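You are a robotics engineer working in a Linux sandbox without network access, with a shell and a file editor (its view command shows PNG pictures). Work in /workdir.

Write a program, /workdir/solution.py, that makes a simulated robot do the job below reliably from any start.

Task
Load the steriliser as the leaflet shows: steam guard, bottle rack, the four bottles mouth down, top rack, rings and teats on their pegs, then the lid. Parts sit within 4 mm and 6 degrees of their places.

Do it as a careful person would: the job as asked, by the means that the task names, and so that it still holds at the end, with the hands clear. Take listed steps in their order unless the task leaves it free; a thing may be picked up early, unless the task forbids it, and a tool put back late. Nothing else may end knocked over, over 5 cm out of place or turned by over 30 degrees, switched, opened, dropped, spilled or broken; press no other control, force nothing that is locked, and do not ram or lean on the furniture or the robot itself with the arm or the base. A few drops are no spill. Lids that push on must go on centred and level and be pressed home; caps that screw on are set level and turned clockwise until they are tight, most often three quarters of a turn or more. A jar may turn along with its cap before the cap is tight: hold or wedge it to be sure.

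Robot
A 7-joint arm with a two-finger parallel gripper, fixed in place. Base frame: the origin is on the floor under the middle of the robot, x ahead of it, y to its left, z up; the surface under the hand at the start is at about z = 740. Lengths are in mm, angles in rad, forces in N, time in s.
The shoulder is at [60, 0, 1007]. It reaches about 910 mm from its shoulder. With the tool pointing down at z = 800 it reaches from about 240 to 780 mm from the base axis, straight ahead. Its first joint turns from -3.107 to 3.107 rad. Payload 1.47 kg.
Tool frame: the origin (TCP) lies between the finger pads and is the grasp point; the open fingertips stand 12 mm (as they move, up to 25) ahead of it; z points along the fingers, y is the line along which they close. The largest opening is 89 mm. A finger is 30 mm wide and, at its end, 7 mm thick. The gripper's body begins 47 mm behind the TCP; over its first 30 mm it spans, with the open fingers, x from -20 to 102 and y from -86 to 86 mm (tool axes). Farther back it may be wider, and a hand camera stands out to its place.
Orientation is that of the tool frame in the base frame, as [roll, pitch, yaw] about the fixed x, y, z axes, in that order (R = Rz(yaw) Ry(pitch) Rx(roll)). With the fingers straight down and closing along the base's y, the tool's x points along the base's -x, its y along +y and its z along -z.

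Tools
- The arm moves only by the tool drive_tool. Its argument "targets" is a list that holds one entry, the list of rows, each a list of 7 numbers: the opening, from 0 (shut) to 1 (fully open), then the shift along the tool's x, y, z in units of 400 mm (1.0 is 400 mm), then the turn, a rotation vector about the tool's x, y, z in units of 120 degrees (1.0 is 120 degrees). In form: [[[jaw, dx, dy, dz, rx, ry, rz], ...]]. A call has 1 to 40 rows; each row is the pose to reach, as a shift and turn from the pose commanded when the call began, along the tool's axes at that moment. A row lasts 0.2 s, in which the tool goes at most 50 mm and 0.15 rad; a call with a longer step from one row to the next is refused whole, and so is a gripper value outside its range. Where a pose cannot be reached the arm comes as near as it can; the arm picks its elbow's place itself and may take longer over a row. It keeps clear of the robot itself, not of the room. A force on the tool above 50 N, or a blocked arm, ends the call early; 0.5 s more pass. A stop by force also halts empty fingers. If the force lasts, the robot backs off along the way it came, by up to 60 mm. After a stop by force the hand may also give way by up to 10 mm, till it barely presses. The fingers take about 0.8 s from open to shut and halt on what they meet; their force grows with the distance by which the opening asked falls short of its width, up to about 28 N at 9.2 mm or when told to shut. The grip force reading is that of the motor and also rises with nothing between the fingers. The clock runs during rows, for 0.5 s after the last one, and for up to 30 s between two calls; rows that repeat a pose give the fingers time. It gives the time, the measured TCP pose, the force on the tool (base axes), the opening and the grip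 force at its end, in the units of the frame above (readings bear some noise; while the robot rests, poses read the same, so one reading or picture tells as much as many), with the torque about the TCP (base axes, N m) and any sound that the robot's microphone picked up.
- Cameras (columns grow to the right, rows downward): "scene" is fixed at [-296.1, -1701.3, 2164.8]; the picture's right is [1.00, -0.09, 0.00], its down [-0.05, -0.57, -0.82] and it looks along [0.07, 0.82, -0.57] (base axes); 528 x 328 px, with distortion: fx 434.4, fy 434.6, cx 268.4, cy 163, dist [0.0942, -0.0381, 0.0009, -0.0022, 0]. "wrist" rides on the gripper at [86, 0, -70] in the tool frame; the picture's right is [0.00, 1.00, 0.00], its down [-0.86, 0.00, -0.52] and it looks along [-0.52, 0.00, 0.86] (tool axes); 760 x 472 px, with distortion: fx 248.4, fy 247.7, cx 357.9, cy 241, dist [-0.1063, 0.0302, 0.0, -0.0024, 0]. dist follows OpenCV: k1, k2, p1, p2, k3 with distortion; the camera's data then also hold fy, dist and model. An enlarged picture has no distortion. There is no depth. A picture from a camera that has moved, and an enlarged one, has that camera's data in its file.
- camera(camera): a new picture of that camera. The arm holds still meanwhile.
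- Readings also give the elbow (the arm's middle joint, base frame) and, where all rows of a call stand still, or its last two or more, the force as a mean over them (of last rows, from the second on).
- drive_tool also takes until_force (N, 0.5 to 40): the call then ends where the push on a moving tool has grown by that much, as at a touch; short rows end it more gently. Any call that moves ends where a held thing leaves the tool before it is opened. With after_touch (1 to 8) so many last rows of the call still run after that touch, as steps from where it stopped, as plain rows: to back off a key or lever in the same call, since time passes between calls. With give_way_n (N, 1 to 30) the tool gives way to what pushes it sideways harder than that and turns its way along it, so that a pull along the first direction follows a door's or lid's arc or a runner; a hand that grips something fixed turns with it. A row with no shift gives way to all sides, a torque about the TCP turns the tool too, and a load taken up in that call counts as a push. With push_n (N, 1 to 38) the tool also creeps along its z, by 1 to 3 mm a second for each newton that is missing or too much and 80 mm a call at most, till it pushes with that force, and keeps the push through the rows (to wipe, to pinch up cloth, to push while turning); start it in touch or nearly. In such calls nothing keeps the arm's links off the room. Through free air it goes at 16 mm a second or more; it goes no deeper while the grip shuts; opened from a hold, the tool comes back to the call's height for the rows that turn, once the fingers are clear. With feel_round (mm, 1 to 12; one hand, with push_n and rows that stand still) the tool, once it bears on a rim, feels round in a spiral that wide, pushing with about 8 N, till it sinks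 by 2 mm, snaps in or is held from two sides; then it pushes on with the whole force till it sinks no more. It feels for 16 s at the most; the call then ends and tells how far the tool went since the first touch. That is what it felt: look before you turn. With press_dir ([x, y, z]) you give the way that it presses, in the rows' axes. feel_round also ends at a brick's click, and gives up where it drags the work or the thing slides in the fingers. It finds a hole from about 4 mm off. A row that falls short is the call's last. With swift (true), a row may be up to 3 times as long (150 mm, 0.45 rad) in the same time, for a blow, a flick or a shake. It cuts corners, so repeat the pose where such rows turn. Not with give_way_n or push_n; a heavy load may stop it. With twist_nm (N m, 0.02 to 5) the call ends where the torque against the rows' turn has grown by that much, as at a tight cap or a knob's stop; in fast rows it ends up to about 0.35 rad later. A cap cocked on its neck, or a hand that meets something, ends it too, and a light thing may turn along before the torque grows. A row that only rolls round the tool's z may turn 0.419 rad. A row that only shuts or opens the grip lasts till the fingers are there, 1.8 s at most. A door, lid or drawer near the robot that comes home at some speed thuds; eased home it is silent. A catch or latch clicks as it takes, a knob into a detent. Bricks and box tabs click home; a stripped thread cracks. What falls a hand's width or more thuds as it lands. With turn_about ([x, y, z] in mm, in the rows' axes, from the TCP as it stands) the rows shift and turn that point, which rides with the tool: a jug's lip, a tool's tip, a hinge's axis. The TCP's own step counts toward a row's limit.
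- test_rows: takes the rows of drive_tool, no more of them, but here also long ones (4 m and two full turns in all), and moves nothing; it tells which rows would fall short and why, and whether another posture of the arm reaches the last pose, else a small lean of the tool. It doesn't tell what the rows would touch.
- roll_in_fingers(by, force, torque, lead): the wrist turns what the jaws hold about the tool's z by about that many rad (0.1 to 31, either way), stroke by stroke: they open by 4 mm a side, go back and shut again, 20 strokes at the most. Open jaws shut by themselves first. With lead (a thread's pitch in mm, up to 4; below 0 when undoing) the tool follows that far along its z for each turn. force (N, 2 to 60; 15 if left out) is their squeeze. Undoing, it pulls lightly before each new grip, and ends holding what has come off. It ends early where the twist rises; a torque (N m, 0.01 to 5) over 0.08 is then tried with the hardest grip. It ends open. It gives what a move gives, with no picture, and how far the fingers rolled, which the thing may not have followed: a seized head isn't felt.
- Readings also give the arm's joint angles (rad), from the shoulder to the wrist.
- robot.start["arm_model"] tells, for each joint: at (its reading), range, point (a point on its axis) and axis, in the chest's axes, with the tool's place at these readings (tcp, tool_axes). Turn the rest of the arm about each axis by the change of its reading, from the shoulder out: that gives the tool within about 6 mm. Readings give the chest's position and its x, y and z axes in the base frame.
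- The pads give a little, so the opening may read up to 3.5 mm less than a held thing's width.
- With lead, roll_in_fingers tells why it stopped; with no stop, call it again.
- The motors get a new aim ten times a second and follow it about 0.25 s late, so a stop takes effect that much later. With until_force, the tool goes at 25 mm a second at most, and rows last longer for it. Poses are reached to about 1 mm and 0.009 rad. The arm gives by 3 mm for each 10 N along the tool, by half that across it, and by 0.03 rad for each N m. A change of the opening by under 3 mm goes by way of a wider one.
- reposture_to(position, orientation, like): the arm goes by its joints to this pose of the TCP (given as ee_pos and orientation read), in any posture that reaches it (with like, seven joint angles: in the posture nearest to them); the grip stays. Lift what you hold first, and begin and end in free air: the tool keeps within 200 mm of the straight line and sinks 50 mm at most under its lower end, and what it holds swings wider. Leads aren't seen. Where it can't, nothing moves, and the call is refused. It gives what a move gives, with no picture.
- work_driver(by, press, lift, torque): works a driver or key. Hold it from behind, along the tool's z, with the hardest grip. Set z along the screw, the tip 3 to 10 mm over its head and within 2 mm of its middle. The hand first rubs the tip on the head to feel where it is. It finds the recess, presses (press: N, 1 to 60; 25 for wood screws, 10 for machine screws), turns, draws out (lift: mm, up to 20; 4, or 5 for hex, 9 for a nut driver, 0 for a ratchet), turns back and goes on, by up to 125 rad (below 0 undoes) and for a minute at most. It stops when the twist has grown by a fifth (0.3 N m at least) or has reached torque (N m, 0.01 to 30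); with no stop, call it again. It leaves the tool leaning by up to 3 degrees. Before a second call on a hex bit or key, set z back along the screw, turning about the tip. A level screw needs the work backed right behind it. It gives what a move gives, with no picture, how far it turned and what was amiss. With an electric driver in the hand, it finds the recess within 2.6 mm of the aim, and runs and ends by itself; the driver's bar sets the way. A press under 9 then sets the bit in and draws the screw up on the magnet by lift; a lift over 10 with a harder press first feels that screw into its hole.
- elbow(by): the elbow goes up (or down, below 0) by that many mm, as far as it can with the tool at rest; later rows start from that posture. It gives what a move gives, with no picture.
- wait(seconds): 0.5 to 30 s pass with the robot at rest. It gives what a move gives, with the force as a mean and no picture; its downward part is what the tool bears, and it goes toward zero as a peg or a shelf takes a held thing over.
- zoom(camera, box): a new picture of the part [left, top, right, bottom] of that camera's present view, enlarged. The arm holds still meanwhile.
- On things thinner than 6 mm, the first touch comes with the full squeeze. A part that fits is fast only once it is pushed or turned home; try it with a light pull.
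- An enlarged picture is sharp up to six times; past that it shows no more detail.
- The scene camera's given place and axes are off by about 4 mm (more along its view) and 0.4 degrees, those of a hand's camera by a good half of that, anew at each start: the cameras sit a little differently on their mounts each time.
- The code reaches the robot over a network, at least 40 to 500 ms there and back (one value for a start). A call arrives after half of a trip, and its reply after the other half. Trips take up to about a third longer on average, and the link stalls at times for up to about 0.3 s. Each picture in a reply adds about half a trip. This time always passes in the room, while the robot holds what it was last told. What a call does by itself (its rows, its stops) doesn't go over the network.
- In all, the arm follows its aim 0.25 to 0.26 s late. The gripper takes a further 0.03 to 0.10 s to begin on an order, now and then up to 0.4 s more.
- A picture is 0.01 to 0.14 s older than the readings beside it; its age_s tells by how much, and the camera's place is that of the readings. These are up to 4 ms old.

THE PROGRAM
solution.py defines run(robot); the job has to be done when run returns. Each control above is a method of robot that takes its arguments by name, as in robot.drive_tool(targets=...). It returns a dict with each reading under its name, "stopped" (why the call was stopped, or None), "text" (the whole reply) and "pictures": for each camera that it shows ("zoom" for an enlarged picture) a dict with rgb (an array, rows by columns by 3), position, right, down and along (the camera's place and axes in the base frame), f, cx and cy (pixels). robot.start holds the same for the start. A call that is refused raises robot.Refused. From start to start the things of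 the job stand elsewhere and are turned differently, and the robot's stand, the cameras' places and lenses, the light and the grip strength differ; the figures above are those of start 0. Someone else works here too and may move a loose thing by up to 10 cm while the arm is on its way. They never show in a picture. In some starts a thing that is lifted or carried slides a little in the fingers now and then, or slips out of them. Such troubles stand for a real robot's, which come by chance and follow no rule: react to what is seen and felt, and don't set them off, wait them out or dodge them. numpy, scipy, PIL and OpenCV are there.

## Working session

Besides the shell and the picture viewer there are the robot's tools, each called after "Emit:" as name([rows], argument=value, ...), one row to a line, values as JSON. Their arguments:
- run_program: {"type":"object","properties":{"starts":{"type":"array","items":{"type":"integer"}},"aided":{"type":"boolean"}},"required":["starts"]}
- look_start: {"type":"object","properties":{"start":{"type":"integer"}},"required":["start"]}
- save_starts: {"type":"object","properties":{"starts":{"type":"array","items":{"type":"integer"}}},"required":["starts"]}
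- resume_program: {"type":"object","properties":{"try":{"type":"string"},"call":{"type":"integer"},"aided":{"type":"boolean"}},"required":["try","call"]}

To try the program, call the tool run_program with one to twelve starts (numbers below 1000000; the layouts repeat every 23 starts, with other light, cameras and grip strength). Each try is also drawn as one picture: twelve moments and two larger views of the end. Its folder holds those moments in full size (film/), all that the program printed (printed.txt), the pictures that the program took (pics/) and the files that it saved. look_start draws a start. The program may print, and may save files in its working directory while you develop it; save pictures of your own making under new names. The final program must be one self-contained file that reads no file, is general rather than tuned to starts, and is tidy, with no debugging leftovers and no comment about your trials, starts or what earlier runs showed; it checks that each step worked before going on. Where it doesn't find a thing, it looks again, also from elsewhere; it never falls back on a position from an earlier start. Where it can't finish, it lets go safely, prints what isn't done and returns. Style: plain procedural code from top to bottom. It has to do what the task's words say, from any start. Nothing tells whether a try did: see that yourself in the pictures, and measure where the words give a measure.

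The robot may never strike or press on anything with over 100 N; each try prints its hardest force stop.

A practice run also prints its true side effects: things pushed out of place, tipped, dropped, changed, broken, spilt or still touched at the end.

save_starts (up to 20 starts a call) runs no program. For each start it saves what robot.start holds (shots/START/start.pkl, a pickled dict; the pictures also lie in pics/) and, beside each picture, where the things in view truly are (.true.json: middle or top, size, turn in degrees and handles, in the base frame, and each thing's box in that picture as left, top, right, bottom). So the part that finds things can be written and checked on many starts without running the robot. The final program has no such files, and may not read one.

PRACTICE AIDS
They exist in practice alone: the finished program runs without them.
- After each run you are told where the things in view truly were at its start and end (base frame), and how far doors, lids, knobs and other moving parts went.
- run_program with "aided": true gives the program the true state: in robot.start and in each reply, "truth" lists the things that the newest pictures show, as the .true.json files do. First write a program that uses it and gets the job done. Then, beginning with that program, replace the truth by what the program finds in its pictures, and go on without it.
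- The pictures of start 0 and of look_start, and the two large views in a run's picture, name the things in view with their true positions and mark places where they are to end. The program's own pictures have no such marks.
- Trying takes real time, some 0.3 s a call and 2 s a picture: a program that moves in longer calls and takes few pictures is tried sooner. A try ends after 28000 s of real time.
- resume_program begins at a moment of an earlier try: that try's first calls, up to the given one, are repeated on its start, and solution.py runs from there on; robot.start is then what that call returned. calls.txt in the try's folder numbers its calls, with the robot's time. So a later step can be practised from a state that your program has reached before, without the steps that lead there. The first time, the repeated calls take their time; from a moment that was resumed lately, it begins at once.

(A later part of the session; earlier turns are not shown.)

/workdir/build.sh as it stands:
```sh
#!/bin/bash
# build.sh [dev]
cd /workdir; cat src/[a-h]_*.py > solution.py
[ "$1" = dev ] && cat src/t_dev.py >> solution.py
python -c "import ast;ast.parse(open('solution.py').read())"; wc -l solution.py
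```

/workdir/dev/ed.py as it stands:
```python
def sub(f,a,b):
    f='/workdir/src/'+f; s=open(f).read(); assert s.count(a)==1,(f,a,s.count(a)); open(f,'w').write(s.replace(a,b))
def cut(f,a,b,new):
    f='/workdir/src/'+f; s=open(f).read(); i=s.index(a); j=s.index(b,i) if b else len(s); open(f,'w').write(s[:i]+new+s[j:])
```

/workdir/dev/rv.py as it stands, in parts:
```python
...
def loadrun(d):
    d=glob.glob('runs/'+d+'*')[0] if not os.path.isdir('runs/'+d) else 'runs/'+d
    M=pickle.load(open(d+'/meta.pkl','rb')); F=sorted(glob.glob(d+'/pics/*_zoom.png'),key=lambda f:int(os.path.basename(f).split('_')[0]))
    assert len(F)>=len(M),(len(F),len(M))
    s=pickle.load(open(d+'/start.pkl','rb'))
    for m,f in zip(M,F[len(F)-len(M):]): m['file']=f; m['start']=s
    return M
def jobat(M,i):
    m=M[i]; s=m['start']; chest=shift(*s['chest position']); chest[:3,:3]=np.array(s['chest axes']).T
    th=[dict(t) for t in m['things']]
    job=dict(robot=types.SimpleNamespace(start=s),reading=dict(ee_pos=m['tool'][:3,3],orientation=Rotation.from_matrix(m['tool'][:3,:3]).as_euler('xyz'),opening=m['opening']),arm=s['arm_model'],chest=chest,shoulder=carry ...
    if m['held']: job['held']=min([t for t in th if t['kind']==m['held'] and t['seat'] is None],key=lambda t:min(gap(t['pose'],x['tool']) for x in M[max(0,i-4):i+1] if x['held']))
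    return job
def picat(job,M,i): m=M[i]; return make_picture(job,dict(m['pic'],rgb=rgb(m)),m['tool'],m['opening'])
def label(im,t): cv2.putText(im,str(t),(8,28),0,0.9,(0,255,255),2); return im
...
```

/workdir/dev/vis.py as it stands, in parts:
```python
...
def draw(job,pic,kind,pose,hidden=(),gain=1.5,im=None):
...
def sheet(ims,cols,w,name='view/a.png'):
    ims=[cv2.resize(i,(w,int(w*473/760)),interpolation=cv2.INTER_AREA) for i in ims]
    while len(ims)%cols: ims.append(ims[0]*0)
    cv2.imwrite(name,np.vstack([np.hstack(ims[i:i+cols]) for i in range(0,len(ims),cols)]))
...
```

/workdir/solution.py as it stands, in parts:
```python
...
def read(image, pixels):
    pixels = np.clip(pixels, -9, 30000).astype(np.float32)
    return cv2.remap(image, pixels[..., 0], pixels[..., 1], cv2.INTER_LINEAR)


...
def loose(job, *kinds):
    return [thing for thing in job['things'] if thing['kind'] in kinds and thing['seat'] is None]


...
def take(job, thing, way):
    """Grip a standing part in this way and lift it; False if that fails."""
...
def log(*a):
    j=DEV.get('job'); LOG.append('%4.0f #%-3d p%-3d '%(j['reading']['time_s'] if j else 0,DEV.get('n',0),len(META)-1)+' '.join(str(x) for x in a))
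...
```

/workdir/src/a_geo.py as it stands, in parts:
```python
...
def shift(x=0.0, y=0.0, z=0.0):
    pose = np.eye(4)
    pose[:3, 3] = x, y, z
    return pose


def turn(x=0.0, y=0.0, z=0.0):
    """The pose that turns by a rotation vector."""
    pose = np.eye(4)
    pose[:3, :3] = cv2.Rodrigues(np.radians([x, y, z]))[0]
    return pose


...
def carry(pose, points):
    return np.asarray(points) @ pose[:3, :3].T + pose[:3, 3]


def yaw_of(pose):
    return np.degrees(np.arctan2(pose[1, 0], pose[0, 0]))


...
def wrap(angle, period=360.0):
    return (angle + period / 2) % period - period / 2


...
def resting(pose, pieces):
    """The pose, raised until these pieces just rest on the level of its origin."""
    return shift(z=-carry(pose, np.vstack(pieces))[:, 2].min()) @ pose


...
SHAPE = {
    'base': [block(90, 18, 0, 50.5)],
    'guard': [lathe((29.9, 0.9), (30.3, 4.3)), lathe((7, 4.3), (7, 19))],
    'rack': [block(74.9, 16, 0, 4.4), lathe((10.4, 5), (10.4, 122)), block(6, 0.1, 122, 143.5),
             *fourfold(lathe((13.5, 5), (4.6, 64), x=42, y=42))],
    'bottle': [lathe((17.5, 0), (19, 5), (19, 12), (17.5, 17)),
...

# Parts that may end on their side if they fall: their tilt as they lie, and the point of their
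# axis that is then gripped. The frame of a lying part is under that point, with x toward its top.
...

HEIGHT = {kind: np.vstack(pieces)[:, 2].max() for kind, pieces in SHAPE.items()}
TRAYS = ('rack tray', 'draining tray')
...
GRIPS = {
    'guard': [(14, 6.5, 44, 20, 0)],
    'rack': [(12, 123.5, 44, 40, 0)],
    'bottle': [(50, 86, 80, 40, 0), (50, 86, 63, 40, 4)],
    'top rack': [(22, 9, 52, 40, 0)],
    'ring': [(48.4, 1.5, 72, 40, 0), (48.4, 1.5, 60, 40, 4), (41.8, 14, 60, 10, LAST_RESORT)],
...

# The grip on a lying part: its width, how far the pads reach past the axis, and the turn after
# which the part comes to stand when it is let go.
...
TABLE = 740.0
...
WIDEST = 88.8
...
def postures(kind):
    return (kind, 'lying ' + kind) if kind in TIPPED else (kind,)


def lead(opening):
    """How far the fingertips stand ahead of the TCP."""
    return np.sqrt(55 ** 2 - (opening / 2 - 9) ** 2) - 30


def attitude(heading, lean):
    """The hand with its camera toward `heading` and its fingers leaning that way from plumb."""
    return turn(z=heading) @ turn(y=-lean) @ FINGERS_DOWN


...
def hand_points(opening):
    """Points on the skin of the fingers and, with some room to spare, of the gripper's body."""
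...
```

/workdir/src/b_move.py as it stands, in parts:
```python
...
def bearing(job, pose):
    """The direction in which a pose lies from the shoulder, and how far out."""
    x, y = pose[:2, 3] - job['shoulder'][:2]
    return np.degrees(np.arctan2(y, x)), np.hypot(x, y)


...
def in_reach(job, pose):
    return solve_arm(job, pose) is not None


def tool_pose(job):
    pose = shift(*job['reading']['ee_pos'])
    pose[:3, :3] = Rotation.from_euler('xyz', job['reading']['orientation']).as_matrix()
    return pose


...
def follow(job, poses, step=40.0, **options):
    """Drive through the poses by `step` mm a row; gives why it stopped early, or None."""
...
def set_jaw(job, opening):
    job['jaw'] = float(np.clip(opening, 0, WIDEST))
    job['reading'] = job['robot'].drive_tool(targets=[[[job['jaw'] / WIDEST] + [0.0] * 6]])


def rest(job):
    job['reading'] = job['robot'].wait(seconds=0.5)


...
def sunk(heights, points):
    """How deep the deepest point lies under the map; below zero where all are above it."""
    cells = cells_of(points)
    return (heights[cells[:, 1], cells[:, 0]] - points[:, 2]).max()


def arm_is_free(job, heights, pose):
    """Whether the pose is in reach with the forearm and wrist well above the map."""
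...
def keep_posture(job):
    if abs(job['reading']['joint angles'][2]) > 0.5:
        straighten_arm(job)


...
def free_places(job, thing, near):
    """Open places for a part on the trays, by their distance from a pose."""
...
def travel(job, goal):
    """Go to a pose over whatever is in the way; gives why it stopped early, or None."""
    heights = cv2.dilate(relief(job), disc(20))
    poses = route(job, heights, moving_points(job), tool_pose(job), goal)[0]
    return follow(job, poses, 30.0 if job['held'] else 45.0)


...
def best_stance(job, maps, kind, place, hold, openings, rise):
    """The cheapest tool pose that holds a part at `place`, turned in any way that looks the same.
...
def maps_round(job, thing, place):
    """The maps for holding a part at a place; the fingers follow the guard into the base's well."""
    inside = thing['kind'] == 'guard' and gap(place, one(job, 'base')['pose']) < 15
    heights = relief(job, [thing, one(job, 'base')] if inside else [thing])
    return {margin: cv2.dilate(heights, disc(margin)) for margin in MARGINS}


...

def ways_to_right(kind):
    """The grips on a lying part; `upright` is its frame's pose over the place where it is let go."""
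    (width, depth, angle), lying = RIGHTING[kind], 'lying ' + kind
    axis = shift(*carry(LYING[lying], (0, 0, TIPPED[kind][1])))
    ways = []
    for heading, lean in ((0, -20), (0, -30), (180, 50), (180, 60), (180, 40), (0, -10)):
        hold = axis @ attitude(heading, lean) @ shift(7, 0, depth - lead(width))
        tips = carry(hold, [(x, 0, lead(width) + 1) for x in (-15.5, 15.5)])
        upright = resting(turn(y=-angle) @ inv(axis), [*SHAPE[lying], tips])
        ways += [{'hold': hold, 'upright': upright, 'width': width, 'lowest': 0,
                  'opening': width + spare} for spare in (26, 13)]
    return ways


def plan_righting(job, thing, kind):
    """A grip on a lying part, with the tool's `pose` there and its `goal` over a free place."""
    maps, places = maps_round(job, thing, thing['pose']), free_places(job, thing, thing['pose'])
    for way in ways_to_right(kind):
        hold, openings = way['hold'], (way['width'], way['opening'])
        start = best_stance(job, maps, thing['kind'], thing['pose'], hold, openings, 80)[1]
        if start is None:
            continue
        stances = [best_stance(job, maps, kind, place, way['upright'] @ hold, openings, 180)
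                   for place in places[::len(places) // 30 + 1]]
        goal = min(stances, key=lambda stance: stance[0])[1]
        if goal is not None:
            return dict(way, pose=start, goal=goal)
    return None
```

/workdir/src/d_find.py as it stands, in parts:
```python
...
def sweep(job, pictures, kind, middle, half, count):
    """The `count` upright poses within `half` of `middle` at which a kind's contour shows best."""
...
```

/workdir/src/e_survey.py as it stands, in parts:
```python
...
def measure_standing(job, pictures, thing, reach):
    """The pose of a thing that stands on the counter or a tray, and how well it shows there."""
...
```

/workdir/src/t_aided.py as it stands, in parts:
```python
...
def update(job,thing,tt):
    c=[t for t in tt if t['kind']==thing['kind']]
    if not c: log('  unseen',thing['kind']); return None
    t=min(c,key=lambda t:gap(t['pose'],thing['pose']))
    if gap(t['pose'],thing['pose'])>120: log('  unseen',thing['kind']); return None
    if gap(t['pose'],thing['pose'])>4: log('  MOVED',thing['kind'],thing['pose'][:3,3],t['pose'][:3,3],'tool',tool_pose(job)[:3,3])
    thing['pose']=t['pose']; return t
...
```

View /workdir/view/a.png

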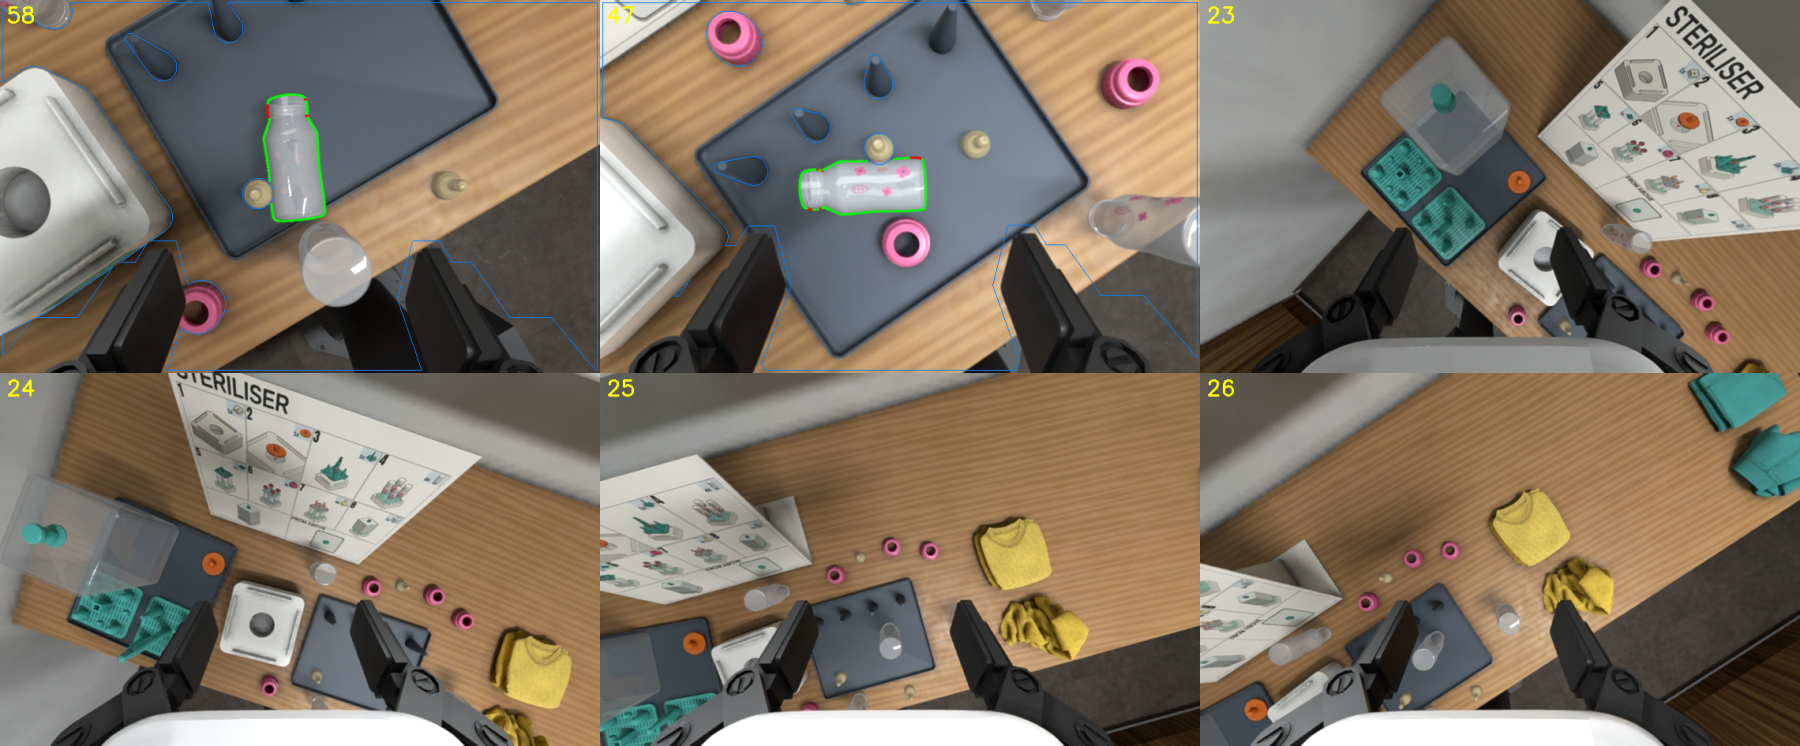

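```bash
cd /workdir/dev; python - <<'E'
from ed import *
cut('a_geo.py','# Parts that may end on their side','HEIGHT = {kind','''# Parts that may end on their side if they fall, and their tilt as they lie there. LYING gives the
# part's frame in that of the lying part, which has z up and x toward the part's top.
TIPPED = {'bottle': 90, 'ring': 90, 'teat': 110}
LYING = {'lying ' + kind: resting(turn(y=tilt) @ shift(z=-SHAPE[kind][-1][-1, 2] / 2), SHAPE[kind])
         for kind, tilt in TIPPED.items()}
SHAPE.update({'lying ' + kind: [carry(LYING['lying ' + kind], piece) for piece in SHAPE[kind]]
              for kind in TIPPED})

''')
cut('a_geo.py','# The grip on a lying part','TABLE = ','''# The grips on a lying part: their places along its axis, its width there, how far the pads reach
# past the axis, and the turn after which the part comes to stand when it is let go.
RIGHTING = {
    'bottle': ((86, 72, 100, 58), 50, 15, 90),
    'ring': ((6.5,), 48.4, 8, 65),
    'teat': ((3.5,), 29.6, 4, 85),
}

''')
cut('b_move.py','def ways_to_right','def plan_righting','''def ways_to_right(kind):
    """The grips on a lying part; `upright` is its pose over the place where it is let go."""
    (heights, width, depth, angle), lying = RIGHTING[kind], 'lying ' + kind
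    ways = []
    for heading, lean in ((0, -20), (0, -30), (180, 50), (180, 40), (180, 60), (0, -10)):
        for height in heights:
            axis = shift(*carry(LYING[lying], (0, 0, height)))
            hold = axis @ attitude(heading, lean) @ shift(7, 0, depth - lead(width))
            tips = carry(hold, [(x, 0, lead(width) + 1) for x in (-15.5, 15.5)])
            upright = resting(turn(y=-angle) @ inv(axis), [*SHAPE[lying], tips])
            ways.append({'hold': hold, 'upright': upright, 'width': width, 'lowest': 0})
    return [dict(way, opening=width + spare) for spare in (26, 11) for way in ways]


''')
E
cd ..; python - <<'E'
s=open('/workdir/src/t_tip.py').read()
s='''

# ================================================================ dev: tip parts on purpose, then recover
import random
_load=load; TODO={'bottle':1,'ring':1,'teat':1}
def tip(job,kind,rnd):
    for th in rnd.sample(loose(job,kind),len(loose(job,kind))):
        width,lowest,opening,_,_=GRIPS[kind][0]; maps=maps_round(job,th,th['pose'])
        hold=shift(z=lowest+6.5*0.866)@attitude(0,60)@shift(8,0,-lead(width))
        start=best_stance(job,maps,kind,th['pose'],hold,(width,opening),120)[1]
        if start is None or abs(wrap(yaw_of(start)-bearing(job,start)[0]))>70: continue
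        places=free_places(job,th,th['pose']); L=LYING['lying '+kind]
        for _ in range(200):
            spot=th['pose'] if rnd.random()<0.5 else rnd.choice(places); a=rnd.uniform(0,360)
            G=shift(*spot[:3,3])@turn(z=a)@resting(turn(y=90),SHAPE[kind])@hold
            G=shift(z=max(0,sunk(maps[6],carry(G,np.vstack([hand_points(width),hand_points(width+20)])))+1))@G
            pts=carry(G@inv(hold),np.vstack(SHAPE[kind]))
            if pts[:,2].min()-spot[2,3]<8 and sunk(maps[6],pts)<1 and abs(wrap(yaw_of(G)-bearing(job,G)[0]))<165 and arm_is_free(job,maps[13],G) and in_reach(job,shift(z=180)@G) and bearing(job,G)[1]>340: break
        else: continue
        keep_posture(job); travel(job,shift(z=150)@start)
        if take(job,th,dict(hold=hold,width=width,lowest=lowest,opening=opening,pose=start)):
            follow(job,[shift(z=120)@tool_pose(job)]); travel(job,shift(z=180)@G); follow(job,[shift(z=8)@G],20); follow(job,[G],2); set_jaw(job,width+20); rest(job); job['held']=None; follow(job,[shift(z=150)@G],15); job['jaw']=WIDEST
            log('TIP',kind,G[:3,3],'twist',wrap(yaw_of(G)-bearing(job,G)[0])); th['pose']=shift(z=100)@th['pose']; return True
        return False
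def load(job,kind,seat):
    rnd=DEV.setdefault('rnd',random.Random(int(job['reading']['time_s']*10)))
    if TODO.get(kind) and (rnd.random()<0.4 or len(loose(job,kind))<=2):
        if tip(job,kind,rnd): TODO[kind]-=1; return False
        log('NO TIP',kind)
    return _load(job,kind,seat)
'''
open('/workdir/src/t_tip.py','w').write(s)
E
./build.sh dev; cat src/t_tip.py >> solution.py; python -c "import ast;ast.parse(open('solution.py').read())"; awk 'length>100' src/[a-f]_*.py; python - <<'E'
import sys; sys.path.insert(0,'dev')
from rv import *
for k in LYING: print(k,np.vstack(SHAPE[k]).min(0).round(1),np.vstack(SHAPE[k]).max(0).round(1))
M=loadrun('028_start47'); print([(t['centre'],t['tilt']) for t in M[95]['truth'] if 'ring' in t['name']])
E
```

```text
1485 solution.py
lying bottle [-56.  -25.5   0. ] [56.  25.5 51. ]
lying ring [-10.1 -24.3   0. ] [10.5 24.3 48.6]
lying teat [-22.  -14.9   0. ] [17.6 14.9 30.3]
[([393.0, 189.0, 750.0], 0), ([445.0, -23.0, 755.0], 179), ([751.0, -64.0, 750.0], 0), ([484.0, -369.0, 750.0], 0)]
```

Emit:
run_program(starts=[46,47,48,26], aided=true)

```text
start 46: the program ran to its end; ended at 1195 s after 884 calls; force stops 0; side effects: none; picture: runs/029_start46/film.png
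truly, at the start (base frame, mm): steriliser base middle [518.0, 214.0, 769.0], turned -86.0 degrees; steam guard middle [618.0, 390.0, 753.0], turned -120.0 degrees; bottle rack middle [405.0, 453.0, 817.0], turned -95.0 degrees; top rack middle [422.0, 628.0, 761.0], turned -95.0 degrees; steriliser lid middle [605.0, 598.0, 848.0], turned -95.0 degrees; washed bottle middle [689.0, 119.0, 796.0], turned 105.0 degrees; washed ring middle [693.0, -35.0, 750.0], turned -51.0 degrees; washed teat middle [318.0, -83.0, 758.0], turned -100.0 degrees; washed bottle middle [510.0, -135.0, 800.0], turned 153.0 degrees; washed ring middle [347.0, 141.0, 750.0], turned 79.0 degrees; washed teat middle [327.0, -142.0, 758.0], turned -65.0 degrees; washed bottle middle [472.0, -330.0, 796.0], turned 151.0 degrees; washed ring middle [687.0, -297.0, 750.0], turned 135.0 degrees; washed teat middle [722.0, -111.0, 758.0], turned 143.0 degrees; washed bottle middle [340.0, -1.0, 796.0], turned -113.0 degrees; washed ring middle [725.0, -202.0, 750.0], turned 128.0 degrees
truly, at the end (base frame, mm): steriliser base middle [518.0, 214.0, 769.0], turned -86.0 degrees; bottle rack middle [517.0, 215.0, 863.0], turned -176.0 degrees; top rack middle [517.0, 214.0, 929.0], turned -176.0 degrees; steriliser lid middle [605.0, 598.0, 848.0], turned -95.0 degrees; washed bottle middle [478.0, 169.0, 851.0], turned 157.0 degrees; washed ring middle [467.0, 258.0, 926.0], turned 1.0 degrees; washed teat middle [318.0, -83.0, 758.0], turned -100.0 degrees; washed ring middle [471.0, -77.0, 754.0], turned 173.0 degrees; washed ring middle [560.0, 264.0, 926.0], turned 121.0 degrees; washed teat middle [722.0, -111.0, 758.0], turned 143.0 degrees; washed bottle middle [561.0, 176.0, 851.0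], turned -59.0 degrees; washed ring middle [473.0, 164.0, 926.0], turned 114.0 degrees; washed teat middle [418.0, 29.0, 762.0], turned -43.0 degrees; draining tray middle [500.0, -70.0, 772.0], turned -90.0 degrees
Not done: ring (3 of 4 loaded)
Not done: teat (0 of 4 loaded)
Not done: lid (0 of 1 loaded)

start 47: the program ran to its end; ended at 2002 s after 1318 calls; force stops 0; side effects: none; picture: runs/029_start47/film.png
truly, at the start (base frame, mm): steriliser base middle [660.0, 161.0, 769.0], turned 100.0 degrees; steam guard middle [608.0, 364.0, 753.0], turned 86.0 degrees; bottle rack middle [468.0, 387.0, 817.0], turned -90.0 degrees; top rack middle [468.0, 563.0, 761.0], turned -90.0 degrees; steriliser lid middle [653.0, 550.0, 848.0], turned -90.0 degrees; washed bottle middle [410.0, 101.0, 796.0], turned -25.0 degrees; washed ring middle [393.0, 189.0, 750.0], turned -35.0 degrees; washed teat middle [575.0, -121.0, 762.0], turned -22.0 degrees; washed bottle middle [385.0, -5.0, 796.0], turned -16.0 degrees; washed ring middle [482.0, -89.0, 754.0], turned -130.0 degrees; washed teat middle [726.0, -193.0, 758.0], turned -24.0 degrees; washed bottle middle [382.0, -274.0, 796.0], turned -63.0 degrees; washed ring middle [751.0, -64.0, 750.0], turned -67.0 degrees; washed teat middle [797.0, -268.0, 758.0], turned 83.0 degrees; washed bottle middle [601.0, -350.0, 796.0], turned 112.0 degrees; washed ring middle [484.0, -367.0, 750.0], turned -145.0 degrees
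truly, at the end (base frame, mm): steriliser base middle [660.0, 161.0, 769.0], turned 100.0 degrees; bottle rack middle [659.0, 160.0, 863.0], turned -80.0 degrees; top rack middle [659.0, 160.0, 929.0], turned -170.0 degrees; steriliser lid middle [661.0, 160.0, 894.0], turned -80.0 degrees; washed ring middle [621.0, 104.0, 926.0], turned -52.0 degrees; washed teat middle [605.0, 151.0, 934.0], turned -152.0 degrees; washed bottle middle [706.0, 125.0, 851.0], turned -28.0 degrees; washed ring middle [696.0, 214.0, 926.0], turned -60.0 degrees; washed teat middle [714.0, 169.0, 934.0], turned 67.0 degrees; washed bottle middle [625.0, 112.0, 851.0], turned 31.0 degrees; washed ring middle [714.0, 122.0, 926.0], turned -9.0 degrees; washed teat middle [649.0, 214.0, 934.0], turned 123.0 degrees; washed bottle middle [611.0, 193.0, 851.0], turned 145.0 degrees; washed ring middle [604.0, 197.0, 926.0], turned -56.0 degrees; washed teat middle [669.0, 106.0, 934.0], turned 16.0 degrees

start 48: the program ran to its end; ended at 1184 s after 885 calls; force stops 0; side effects: none; picture: runs/029_start48/film.png
truly, at the start (base frame, mm): steriliser base middle [544.0, 112.0, 769.0], turned -88.0 degrees; steam guard middle [657.0, 312.0, 753.0], turned -11.0 degrees; bottle rack middle [419.0, 333.0, 817.0], turned -89.0 degrees; top rack middle [418.0, 509.0, 761.0], turned -89.0 degrees; steriliser lid middle [603.0, 498.0, 848.0], turned -89.0 degrees; washed bottle middle [401.0, -61.0, 800.0], turned 170.0 degrees; washed ring middle [389.0, 154.0, 750.0], turned -129.0 degrees; washed teat middle [665.0, -95.0, 758.0], turned -30.0 degrees; washed bottle middle [495.0, -274.0, 800.0], turned -137.0 degrees; washed ring middle [497.0, -171.0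, 754.0], turned 37.0 degrees; washed bottle middle [580.0, -209.0, 800.0], turned -90.0 degrees; washed ring middle [711.0, -235.0, 750.0], turned -87.0 degrees; washed teat middle [673.0, -168.0, 758.0], turned 171.0 degrees; washed bottle middle [677.0, -23.0, 796.0], turned 5.0 degrees; washed ring middle [575.0, -401.0, 750.0], turned -104.0 degrees; washed teat middle [608.0, -29.0, 762.0], turned 56.0 degrees
truly, at the end (base frame, mm): steriliser base middle [544.0, 112.0, 769.0], turned -88.0 degrees; bottle rack middle [544.0, 111.0, 863.0], turned -88.0 degrees; top rack middle [545.0, 111.0, 929.0], turned -178.0 degrees; steriliser lid middle [603.0, 498.0, 848.0], turned -89.0 degrees; washed ring middle [495.0, 157.0, 926.0], turned -115.0 degrees; washed teat middle [665.0, -95.0, 758.0], turned -30.0 degrees; washed bottle middle [500.0, 153.0, 851.0], turned -107.0 degrees; washed ring middle [593.0, 66.0, 926.0], turned 87.0 degrees; washed teat middle [315.0, -236.0, 758.0], turned -86.0 degrees; washed bottle middle [504.0, 68.0, 851.0], turned -22.0 degrees; washed ring middle [589.0, 162.0, 926.0], turned -104.0 degrees; washed teat middle [673.0, -168.0, 758.0], turned 171.0 degrees; washed bottle middle [589.0, 71.0, 851.0], turned -45.0 degrees; washed ring middle [539.0, -425.0, 750.0], turned 131.0 degrees; washed teat middle [608.0, -29.0, 762.0], turned 56.0 degrees; draining tray middle [500.0, -170.0, 772.0], turned -90.0 degrees
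Not done: ring (3 of 4 loaded)
Not done: teat (0 of 4 loaded)
Not done: lid (0 of 1 loaded)

start 26: the program ran to its end; ended at 1352 s after 872 calls; force stops 0; side effects: none; picture: runs/029_start26/film.png
truly, at the start (base frame, mm): steriliser base middle [309.0, 330.0, 769.0], turned 33.0 degrees; steam guard middle [297.0, 563.0, 753.0], turned 171.0 degrees; bottle rack middle [128.0, 463.0, 817.0], turned -45.0 degrees; top rack middle [4.0, 588.0, 761.0], turned -45.0 degrees; steriliser lid middle [144.0, 709.0, 848.0], turned -45.0 degrees; washed bottle middle [544.0, 194.0, 800.0], turned -82.0 degrees; washed ring middle [509.0, 413.0, 750.0], turned 131.0 degrees; washed teat middle [429.0, 481.0, 758.0], turned -140.0 degrees; washed bottle middle [355.0, 93.0, 796.0], turned 72.0 degrees; washed ring middle [610.0, 69.0, 754.0], turned -67.0 degrees; washed bottle middle [678.0, 328.0, 796.0], turned -50.0 degrees; washed ring middle [676.0, -68.0, 750.0], turned -111.0 degrees; washed teat middle [609.0, 169.0, 762.0], turned -46.0 degrees; washed bottle middle [789.0, 191.0, 796.0], turned 44.0 degrees; washed ring middle [431.0, 40.0, 750.0], turned 124.0 degrees; washed teat middle [587.0, 423.0, 758.0], turned -57.0 degrees
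truly, at the end (base frame, mm): steriliser base middle [309.0, 330.0, 769.0], turned 33.0 degrees; bottle rack middle [310.0, 331.0, 863.0], turned -57.0 degrees; top rack middle [310.0, 331.0, 929.0], turned -148.0 degrees; steriliser lid middle [144.0, 709.0, 848.0], turned -45.0 degrees; washed bottle middle [368.0, 319.0, 851.0], turned 6.0 degrees; washed ring middle [325.0, 395.0, 926.0], turned 42.0 degrees; washed teat middle [429.0, 481.0, 758.0], turned -140.0 degrees; washed ring middle [532.0, 84.0, 754.0], turned 53.0 degrees; washed teat middle [753.0, 38.0, 758.0], turned -119.0 degrees; washed bottle middle [297.0, 275.0, 851.0], turned 1.0 degrees; washed ring middle [375.0, 316.0, 926.0], turned -43.0 degrees; washed teat middle [609.0, 169.0, 762.0], turned -46.0 degrees; washed ring middle [246.0, 346.0, 926.0], turned 156.0 degrees; washed teat middle [587.0, 423.0, 758.0], turned -57.0 degrees; draining tray middle [545.0, 163.0, 772.0], turned -45.0 degrees
Not done: ring (3 of 4 loaded)
Not done: teat (0 of 4 loaded)
Not done: lid (0 of 1 loaded)
```

```bash
cd /workdir; for r in runs/029_*; do echo == $r; awk '/TIP|set_upright|False|SHORT|STOP|Trace|lying|thud/' $r/log.txt | grep -v review | cut -c1-190; done; python - <<'E'
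import sys; sys.path.insert(0,'dev')
from rv import *
for d in ('029_start46','029_start48','029_start26'):
    M=loadrun(d); print(d,[(t['centre'],t['tilt']) for t in M[-1]['truth'] if 'ring' in t['name'] and t['centre'][2]<800])
E
```

```text
== runs/029_start26
 117 #61  p14  < take False F [-0.6, -0.2, -0.3] op 88.8
 292 #190 p41  TIP bottle [134.7 490.8 785.1] twist 137.70118385119304
 374 #233 p53  > look_closely lying bottle[160.1 542.3 744. ]
 384 #236 p54  > set_upright lying bottle[161.3 542.8 744. ]
 384 #236 p54  > take lying bottle[161.3 542.8 744. ]
 402 #240 p55    fit lying bottle still_there q1.00 d [0.4 0.6 0.9] [-0.   1.   0.1] true[-0.4 -1.1 -0.4] tilt 91
 405 #243 p56    fit lying bottle still_there q1.00 d [ 0.2 -0.2 -0. ] [ 0.   0.1 -0. ] true[-0.6 -0.9 -0.4] tilt 91
 415 #251 p57    fit lying bottle still_there q0.95 d [ 0.2 -0.1 -0.2] [ 0.   0.1 -0. ] true[-0.7 -0.8 -0.2] tilt 91
 421 #256 p58    fit lying bottle take q0.99 d [-1.1 -0.7 -0.2] [ 0.  -0.8  0. ] true[ 0.6 -0.1 -0.8] tilt 91
 429 #259 p59    fit lying bottle set_upright q1.00 d [-0.  0. -0.] [-0.  -0.1 -0. ] true[ 0.1  0.8 -0.2] tilt 1
 433 #261 p59  SHORT [ 79.9 475.1 861.1] time_s: 432.9 | ee_pos: [80.7, 474.7, 875.4] | orientation: [3.128, -1.204, 1.548] | wrist_force: [0.1, -0.2, -0.4] | mean force: [-0.19, 0.05, -0.48
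 435 #263 p59  SHORT [ 79.9 475.1 861.1] time_s: 435.2 | ee_pos: [80.6, 474.7, 874.6] | orientation: [3.128, -1.205, 1.546] | wrist_force: [0.2, 0.3, 0.2] | mean force: [0.08, 0.3, -0.27] | 
 437 #265 p59  SHORT [ 80.6 474.7 843.1] time_s: 437.4 | ee_pos: [80.6, 474.7, 874.6] | orientation: [3.128, -1.205, 1.546] | wrist_force: [-0.2, 0.1, 0.0] | mean force: [-0.07, -0.21, -0.01
 445 #268 p59  < set_upright None F [-0.2, 0.0, 0.9] op 88.9
 914 #596 p121 TIP ring [554.8  84.1 784.1] twist 161.20172250614894
1052 #680 p140 < take False F [-0.1, -0.1, 0.6] op 88.6
1112 #718 p151 < take False F [-0.2, 0.1, 0.1] op 88.6
1178 #760 p162 < take False F [0.3, 0.9, -0.2] op 88.6
1240 #800 p173 < take False F [0.1, 0.1, 1.0] op 88.6
1301 #840 p184 < take False F [0.2, 0.1, -0.2] op 88.6
== runs/029_start46
 267 #194 p38  TIP bottle [ 412.5 -186.5  785.1] twist -114.87624687984595
 335 #239 p49  > look_closely lying bottle[ 457.5 -152.5  744. ]
 344 #242 p50  > set_upright lying bottle[ 457.4 -152.7  744. ]
 344 #242 p50  > take lying bottle[ 457.4 -152.7  744. ]
 360 #246 p51    fit lying bottle still_there q1.00 d [ 0.3  0.  -0. ] [-0.   0.8  0.1] true[-0.4 -0.1 -0.5] tilt 90
 362 #249 p52    fit lying bottle still_there q1.00 d [ 0.  0. -0.] [-0.   0.1 -0. ] true[-0.4 -0.2 -0.4] tilt 90
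 368 #253 p53    fit lying bottle still_there q0.87 d [-0.1 -0.1 -0. ] [-0.   0.1 -0. ] true[-0.2 -0.  -0.4] tilt 90
 374 #259 p54    fit lying bottle take q0.76 d [-1.1 -1.1  0. ] [-0.1 -0.6 -0. ] true[ 0.5  1.  -1. ] tilt 90
 374 #259 p54    fit lying bottle take q0.84 d [-3.  -2.5  0.6] [-0.1 -6.6  0. ] true[0.2 0.8 3.6] tilt 90
 385 #262 p55    fit lying bottle set_upright q0.84 d [-1.  -1.2 -1.1] [ 0.   2.3 -0. ] true[-1.1 -1.8  0. ] tilt 1
 385 #262 p55    fit lying bottle set_upright q0.84 d [-1.  -1.2  3.8] [ 0.   2.3 -0. ] true[-1.1 -1.8  0.1] tilt 1
 400 #269 p55  < set_upright None F [0.1, 0.3, 0.0] op 88.9
 782 #589 p110 TIP ring [475.5 -94.9 784.1] twist 113.13242388457058
 811 #612 p115 SHORT [ 488.1  448.6 1130. ] time_s: 811.3 | ee_pos: [486.0, 457.6, 1133.9] | orientation: [-3.138, -0.525, 0.815] | wrist_force: [-0.5, 0.4, -0.2] | mean force: [0.07, -0.14,
 917 #685 p129 < take False F [-0.5, 0.3, -0.1] op 88.8
 978 #727 p140 < take False F [-0.1, -0.1, -0.2] op 88.8
1007 #749 p146 SHORT [ 623.9  258.1 1130. ] time_s: 1006.6 | ee_pos: [619.0, 258.9, 1136.7] | orientation: [-3.141, -0.522, 0.426] | wrist_force: [1.0, 0.0, 0.2] | mean force: [-0.02, -0.04,
1032 #765 p151 < take False F [0.6, 0.3, -0.6] op 88.8
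1084 #804 p162 < take False F [-0.4, -0.4, 0.9] op 88.8
1142 #846 p173 < take False F [-1.0, -0.3, -0.4] op 88.8
== runs/029_start47
 366 #253 p45  TIP bottle [490.9 366.7 785.1] twist 146.58166468928732
 429 #292 p55  > look_closely lying bottle[542.7 373.  744. ]
 441 #295 p56  > set_upright lying bottle[543.3 373.5 744. ]
 456 #298 p56  > take lying bottle[543.3 373.5 744. ]
 463 #301 p57    fit lying bottle still_there q1.00 d [ 0.2 -0.2 -0.3] [-0.   0.9  0.1] true[-0.1 -0.2 -0.2] tilt 91
 466 #304 p58    fit lying bottle still_there q1.00 d [ 0.1  0.  -0.3] [0.  0.2 0. ] true[-0.1 -0.3  0.1] tilt 91
 476 #312 p59    fit lying bottle still_there q0.96 d [-0.  -0.3  0.1] [-0.   0.1 -0.1] true[-0.1 -0.   0. ] tilt 91
 482 #317 p60    fit lying bottle take q1.00 d [-1.2 -0.3  0.2] [-0.  -0.7  0. ] true[ 0.3  0.8 -0.2] tilt 91
 492 #320 p61    fit lying bottle set_upright q1.00 d [ 0.1 -0.1 -0.2] [ 0. -0.  0.] true[ 0.1 -0.  -0.6] tilt 0
 509 #327 p61  < set_upright None F [0.2, 0.6, 0.1] op 88.9
 680 #447 p84  SHORT [ 691.2  205.4 1130. ] time_s: 680.3 | ee_pos: [691.2, 205.8, 1116.0] | orientation: [3.14, -0.181, 0.906] | wrist_force: [0.0, 0.8, 0.2] | mean force: [0.33, -0.11, -0.
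 887 #601 p109 TIP ring [413.2 176.3 780.1] twist -60.63206267892258
 948 #638 p119 > look_closely lying ring[395.6 184.2 740. ]
 958 #642 p120 > set_upright lying ring[396.6 184.2 740. ]
 971 #645 p120 > take lying ring[396.6 184.2 740. ]
 976 #648 p121   fit lying ring still_there q1.00 d [-2.2  1.2 -0.5] [0.  3.4 0.2] true[ 0.4 -0.5  0.3] tilt 93
 979 #651 p122   fit lying ring still_there q0.99 d [ 0.6 -0.2  0.3] [ 0.  -0.1 -0.4] true[-0.2 -0.3 -0.1] tilt 93
 989 #659 p123   fit lying ring still_there q0.87 d [-1.1  0.9 -0.3] [-0.   1.9 -0.2] true[ 0.2 -0.7  0.3] tilt 93
 997 #666 p124   fit lying ring take q1.00 d [ 0.2 -0.3 -0.1] [0.1 0.3 0. ] true[ 0.6 -0.6  0.5] tilt 93
1003 #669 p125   fit lying ring set_upright q1.00 d [ 0.2 -0.   0.5] [-0. -1.  0.] true[-0.5  0.4  0.1] tilt 25
1015 #675 p125 < set_upright None F [-0.2, 0.3, -0.6] op 88.5
1341 #916 p166 TIP teat [517.  390.7 776.5] twist 151.6616115458644
1402 #954 p176 > look_closely lying teat[539.1 393.5 744. ]
1491 #1008 p185 < take False F [1.2, -0.5, 1.1] op 43.8
1569 #1052 p196 < take False F [-0.7, 0.3, -0.4] op 43.5
1615 #1085 p205 > look_closely lying teat[539.2 393.5 744. ]
1645 #1093 p207 < take False F [-0.3, -0.2, -0.7] op 43.8
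1709 #1130 p218 < take False F [-0.4, -1.0, 0.8] op 43.7
1769 #1167 p228 > set_upright lying teat[538.7 393.5 744. ]
1769 #1167 p228 > take lying teat[538.7 393.5 744. ]
1783 #1170 p229   fit lying teat still_there q0.88 d [-0.3  0.1 -0. ] [-0.  -0.1  0.4] true[ 0.6  0.4 -0.1] tilt 110
1786 #1173 p230   fit lying teat still_there q0.85 d [ 0.3  0.2 -0.1] [ 0.  0. -0.] true[ 0.3  0.2 -0. ] tilt 110
1796 #1181 p231   fit lying teat still_there q0.81 d [-0.1 -0.1  0.2] [ 0. -0. -0.] true[ 0.5  0.3 -0.2] tilt 110
1806 #1191 p232   fit lying teat take q0.80 d [-0.1  0.5  0.5] [-0.  -1.9  0. ] true[-0.3  0.  -0.2] tilt 109
1806 #1191 p232   fit lying teat take q0.80 d [-0.1  0.5  5.3] [ 0.  -1.6  0. ] true[-0.3 -0.   0.1] tilt 109
1806 #1191 p232   fit lying teat take q0.68 d [0.7 0.5 5.2] [-0.3  0.5  0. ] true[-0.7  0.2  5.2] tilt 109
1812 #1194 p233   fit lying teat set_upright q0.80 d [-0.1  0.3  0.1] [-0.1 -0.5  0. ] true[ 0.2 -0.6 -0.1] tilt 25
1812 #1194 p233   fit lying teat set_upright q0.79 d [-0.1  0.3  5.1] [-0.1 -0.5 -0. ] true[ 0.2 -0.6 -0.1] tilt 25
1830 #1201 p233 < set_upright None F [0.4, -0.3, 1.0] op 88.5
1832 #1203 p233 SHORT [ 498.6  377.3 1130. ] time_s: 1832.1 | ee_pos: [496.4, 377.2, 1011.3] | orientation: [-3.14, 0.574, -0.141] | wrist_force: [0.0, 0.7, 0.1] | mean force: [-0.05, -0.06,
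== runs/029_start48
 324 #249 p45  TIP bottle [394.9 372.1 785.1] twist 115.01544042298332
 378 #286 p55  > look_closely lying bottle[448.  360.1 744. ]
 390 #290 p56  > set_upright lying bottle[448.3 359.8 744. ]
 390 #290 p56  > take lying bottle[448.3 359.8 744. ]
 406 #293 p57    fit lying bottle still_there q1.00 d [ 0.7 -0.2  0.6] [ 0.   1.2 -0.1] true[-0.4  0.2 -0.1] tilt 91
 408 #296 p58    fit lying bottle still_there q1.00 d [-0.1  0.1 -0.2] [0.  0.1 0.1] true[-0.3  0.1  0.1] tilt 91
 415 #302 p59    fit lying bottle still_there q0.82 d [-0.1 -0.   0.2] [-0.   0.2 -0.2] true[-0.2  0.1 -0.1] tilt 91
 422 #309 p60    fit lying bottle take q0.69 d [-0.5  0.2 -0.1] [ 0.  -0.6 -0. ] true[-0.1 -0.1 -0.8] tilt 91
 422 #309 p60    fit lying bottle take q0.79 d [-2.7  0.9  0.5] [ 0.  -6.6 -0. ] true[-0.4 -0.   3.6] tilt 91
 429 #312 p61    fit lying bottle set_upright q0.81 d [-1.2 -1.2 -0.7] [-0.   2.1 -0. ] true[-1.4 -0.8 -0.5] tilt 0
 429 #312 p61    fit lying bottle set_upright q0.80 d [-1.2 -1.1  4.2] [-0.   2.2 -0. ] true[-1.4 -0.8 -0.3] tilt 0
 444 #320 p61  < set_upright None F [-0.1, 0.6, -0.2] op 88.8
 708 #538 p102 TIP ring [ 553.1 -412.2  780.1] twist -112.53845943715311
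 898 #674 p129 < take False F [-0.2, 0.6, -0.4] op 88.5
 957 #717 p140 < take False F [-0.1, -0.3, -0.4] op 88.5
1012 #758 p151 < take False F [0.9, -0.3, -0.2] op 88.5
1015 #760 p151 SHORT [ 539.4 -427.8 1130. ] time_s: 1014.7 | ee_pos: [538.4, -428.4, 1076.3] | orientation: [3.14, 0.0, -0.733] | wrist_force: [0.0, -0.7, -0.4] | mean force: [0.01, 0.15, 0.
1077 #805 p162 < take False F [-0.9, -0.8, 1.0] op 88.5
1135 #849 p174 < take False F [-0.7, 0.2, -0.7] op 72.3
029_start46 [([471.0, -77.0, 754.0], 180)]
029_start48 [([539.0, -425.0, 750.0], 180)]
029_start26 [([532.0, 84.0, 754.0], 180)]
```

```bash
cd /workdir; grep "SHORT" runs/029_start26/log.txt | head -1 | cut -c1-1100; grep "SHORT" runs/029_start47/log.txt | tail -1 | cut -c1-1200; cat > dev/ly3.py <<'E'
from rv import *
ims=[]
for a in sys.argv[1:]:
    d,kind,ii=a.split(':'); M=loadrun(d)
    for i in map(int,ii.split(',')):
        job=jobat(M,i); pic=picat(job,M,i); job['things']=[t for t in job['things'] if t['kind'] not in postures(kind) or t['seat'] is not None]
        for post in postures(kind):
            out=[]
            for score,pose in sweep(job,[pic],post,(400,130,TABLE+2),680,4):
                p,q=measure_standing(job,[pic],{'kind':post,'pose':pose},10); out.append((score+q,'%.2f+%.2f %s %.0f'%(score,q,p[:2,3].round(),yaw_of(p)),p))
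            print(d,i,post,' | '.join(o[1] for o in out)); ims.append(label(draw(job,pic,post,max(out,key=lambda o:o[0])[2],gain=1.3),i))
sheet(ims,min(3,len(ims)),600)
E
export OMP_NUM_THREADS=1; python dev/ly3.py 029_start47:teat:177,206,228 && echo ok
```

```text
 433 #261 p59  SHORT [ 79.9 475.1 861.1] time_s: 432.9 | ee_pos: [80.7, 474.7, 875.4] | orientation: [3.128, -1.204, 1.548] | wrist_force: [0.1, -0.2, -0.4] | mean force: [-0.19, 0.05, -0.48] | moment: [0.01, 0.02, 0.02] | opening: 50.0 | gripper_force: 25.0 | joint angles: [0.096, -0.307, 1.503, 2.69, 3.065, 0.73, -2.782] | elbow: [-31.5, 43.8, 1288.0] | chest position: [-0.1, 0.0, 1006.7] | chest axes: [[1.0, 0.0, 0.0], [0.0, 1.0, 0.0], [0.0, 0.0, 1.0]] PREV time_s: 431.7 | ee_pos: [80.7, 474.8, 875.4] | orientation: [3.134, -1.206, 1.54] | wrist_force: [0.0, 0.5, 0.1] | moment: [-0.01, 0.01, 0.02] | opening: 50.0 | gripper_force: 25.3 | joint angles: [0.096, -0.305, 1.504, 2.691, 3.067, 0.735, -2.782] | elbow: [-29.4, 45.1, 1290.2] | out of reach, approached as far as the arm can: row 6 (row 6: the arm would meet the robot's body; short by 15.0 mm and 0.0 rad) | joints allow a turn about the tool's z of: [5.934, 0.0] | chest position: [0.0, 0.0, 1006.7] | chest axes: [[1.0, 0.0, -0.0001], [0.0, 1.0, 0.0], [0.0001, 0.0, 1.0]]
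1832 #1203 p233 SHORT [ 498.6  377.3 1130. ] time_s: 1832.1 | ee_pos: [496.4, 377.2, 1011.3] | orientation: [-3.14, 0.574, -0.141] | wrist_force: [0.0, 0.7, 0.1] | mean force: [-0.05, -0.06, -0.12] | moment: [-0.01, 0.02, -0.01] | opening: 88.5 | gripper_force: 0.0 | joint angles: [0.438, 1.054, 0.511, 0.377, 0.016, 2.138, 0.939] | elbow: [301.5, 139.2, 1112.9] | chest position: [0.1, 0.0, 1007.0] | chest axes: [[1.0, 0.0, 0.0], [0.0, 1.0, 0.0], [0.0, 0.0, 1.0] PREV time_s: 1830.9 | ee_pos: [496.4, 377.4, 1011.5] | orientation: [-3.14, 0.574, -0.141] | wrist_force: [0.0, 0.7, 0.6] | moment: [0.0, 0.0, -0.02] | opening: 88.5 | gripper_force: 0.0 | joint angles: [0.438, 1.054, 0.511, 0.375, 0.016, 2.138, 0.939] | elbow: [301.5, 139.2, 1112.9] | out of reach, approached as far as the arm can: row 2 (row 2: the arm is stretched; short by 22.0 mm and 0.0 rad) | joints allow a turn about the tool's z of: [2.094, -4.014] | chest position: [0.1, 0.0, 1007.0] | chest axes: [[1.0, 0.0, 0.0], [0.0, 1.0, 0.0], [0.0, 0.0, 1.0]]
029_start47 177 teat 0.46+0.44 [552. 398.] 0 | 0.07+0.00 [508. 292.] 0 | 0.07+0.00 [463. 289.] 0 | 0.04+0.00 [553. 292.] 0
029_start47 177 lying teat 0.55+0.27 [537. 393.] -179 | 0.11+0.11 [501. 290.] 12 | 0.10+0.11 [471. 290.] 169
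029_start47 206 teat 0.46+0.35 [552. 397.] 0 | 0.08+0.00 [508. 292.] 0 | 0.06+0.00 [463. 292.] 0 | 0.04+0.00 [553. 289.] 0
029_start47 206 lying teat 0.55+0.22 [538. 395.] -180 | 0.11+0.15 [500. 289.] 14 | 0.10+0.10 [472. 290.] 169
029_start47 228 teat 0.47+0.41 [552. 397.] 0 | 0.08+0.11 [508. 282.] 0 | 0.06+0.19 [462. 282.] 0 | 0.04+0.00 [556. 292.] 0
029_start47 228 lying teat 0.55+0.98 [539. 394.] -164 | 0.11+0.10 [503. 290.] 11 | 0.10+0.14 [476. 290.] 165
ok
```

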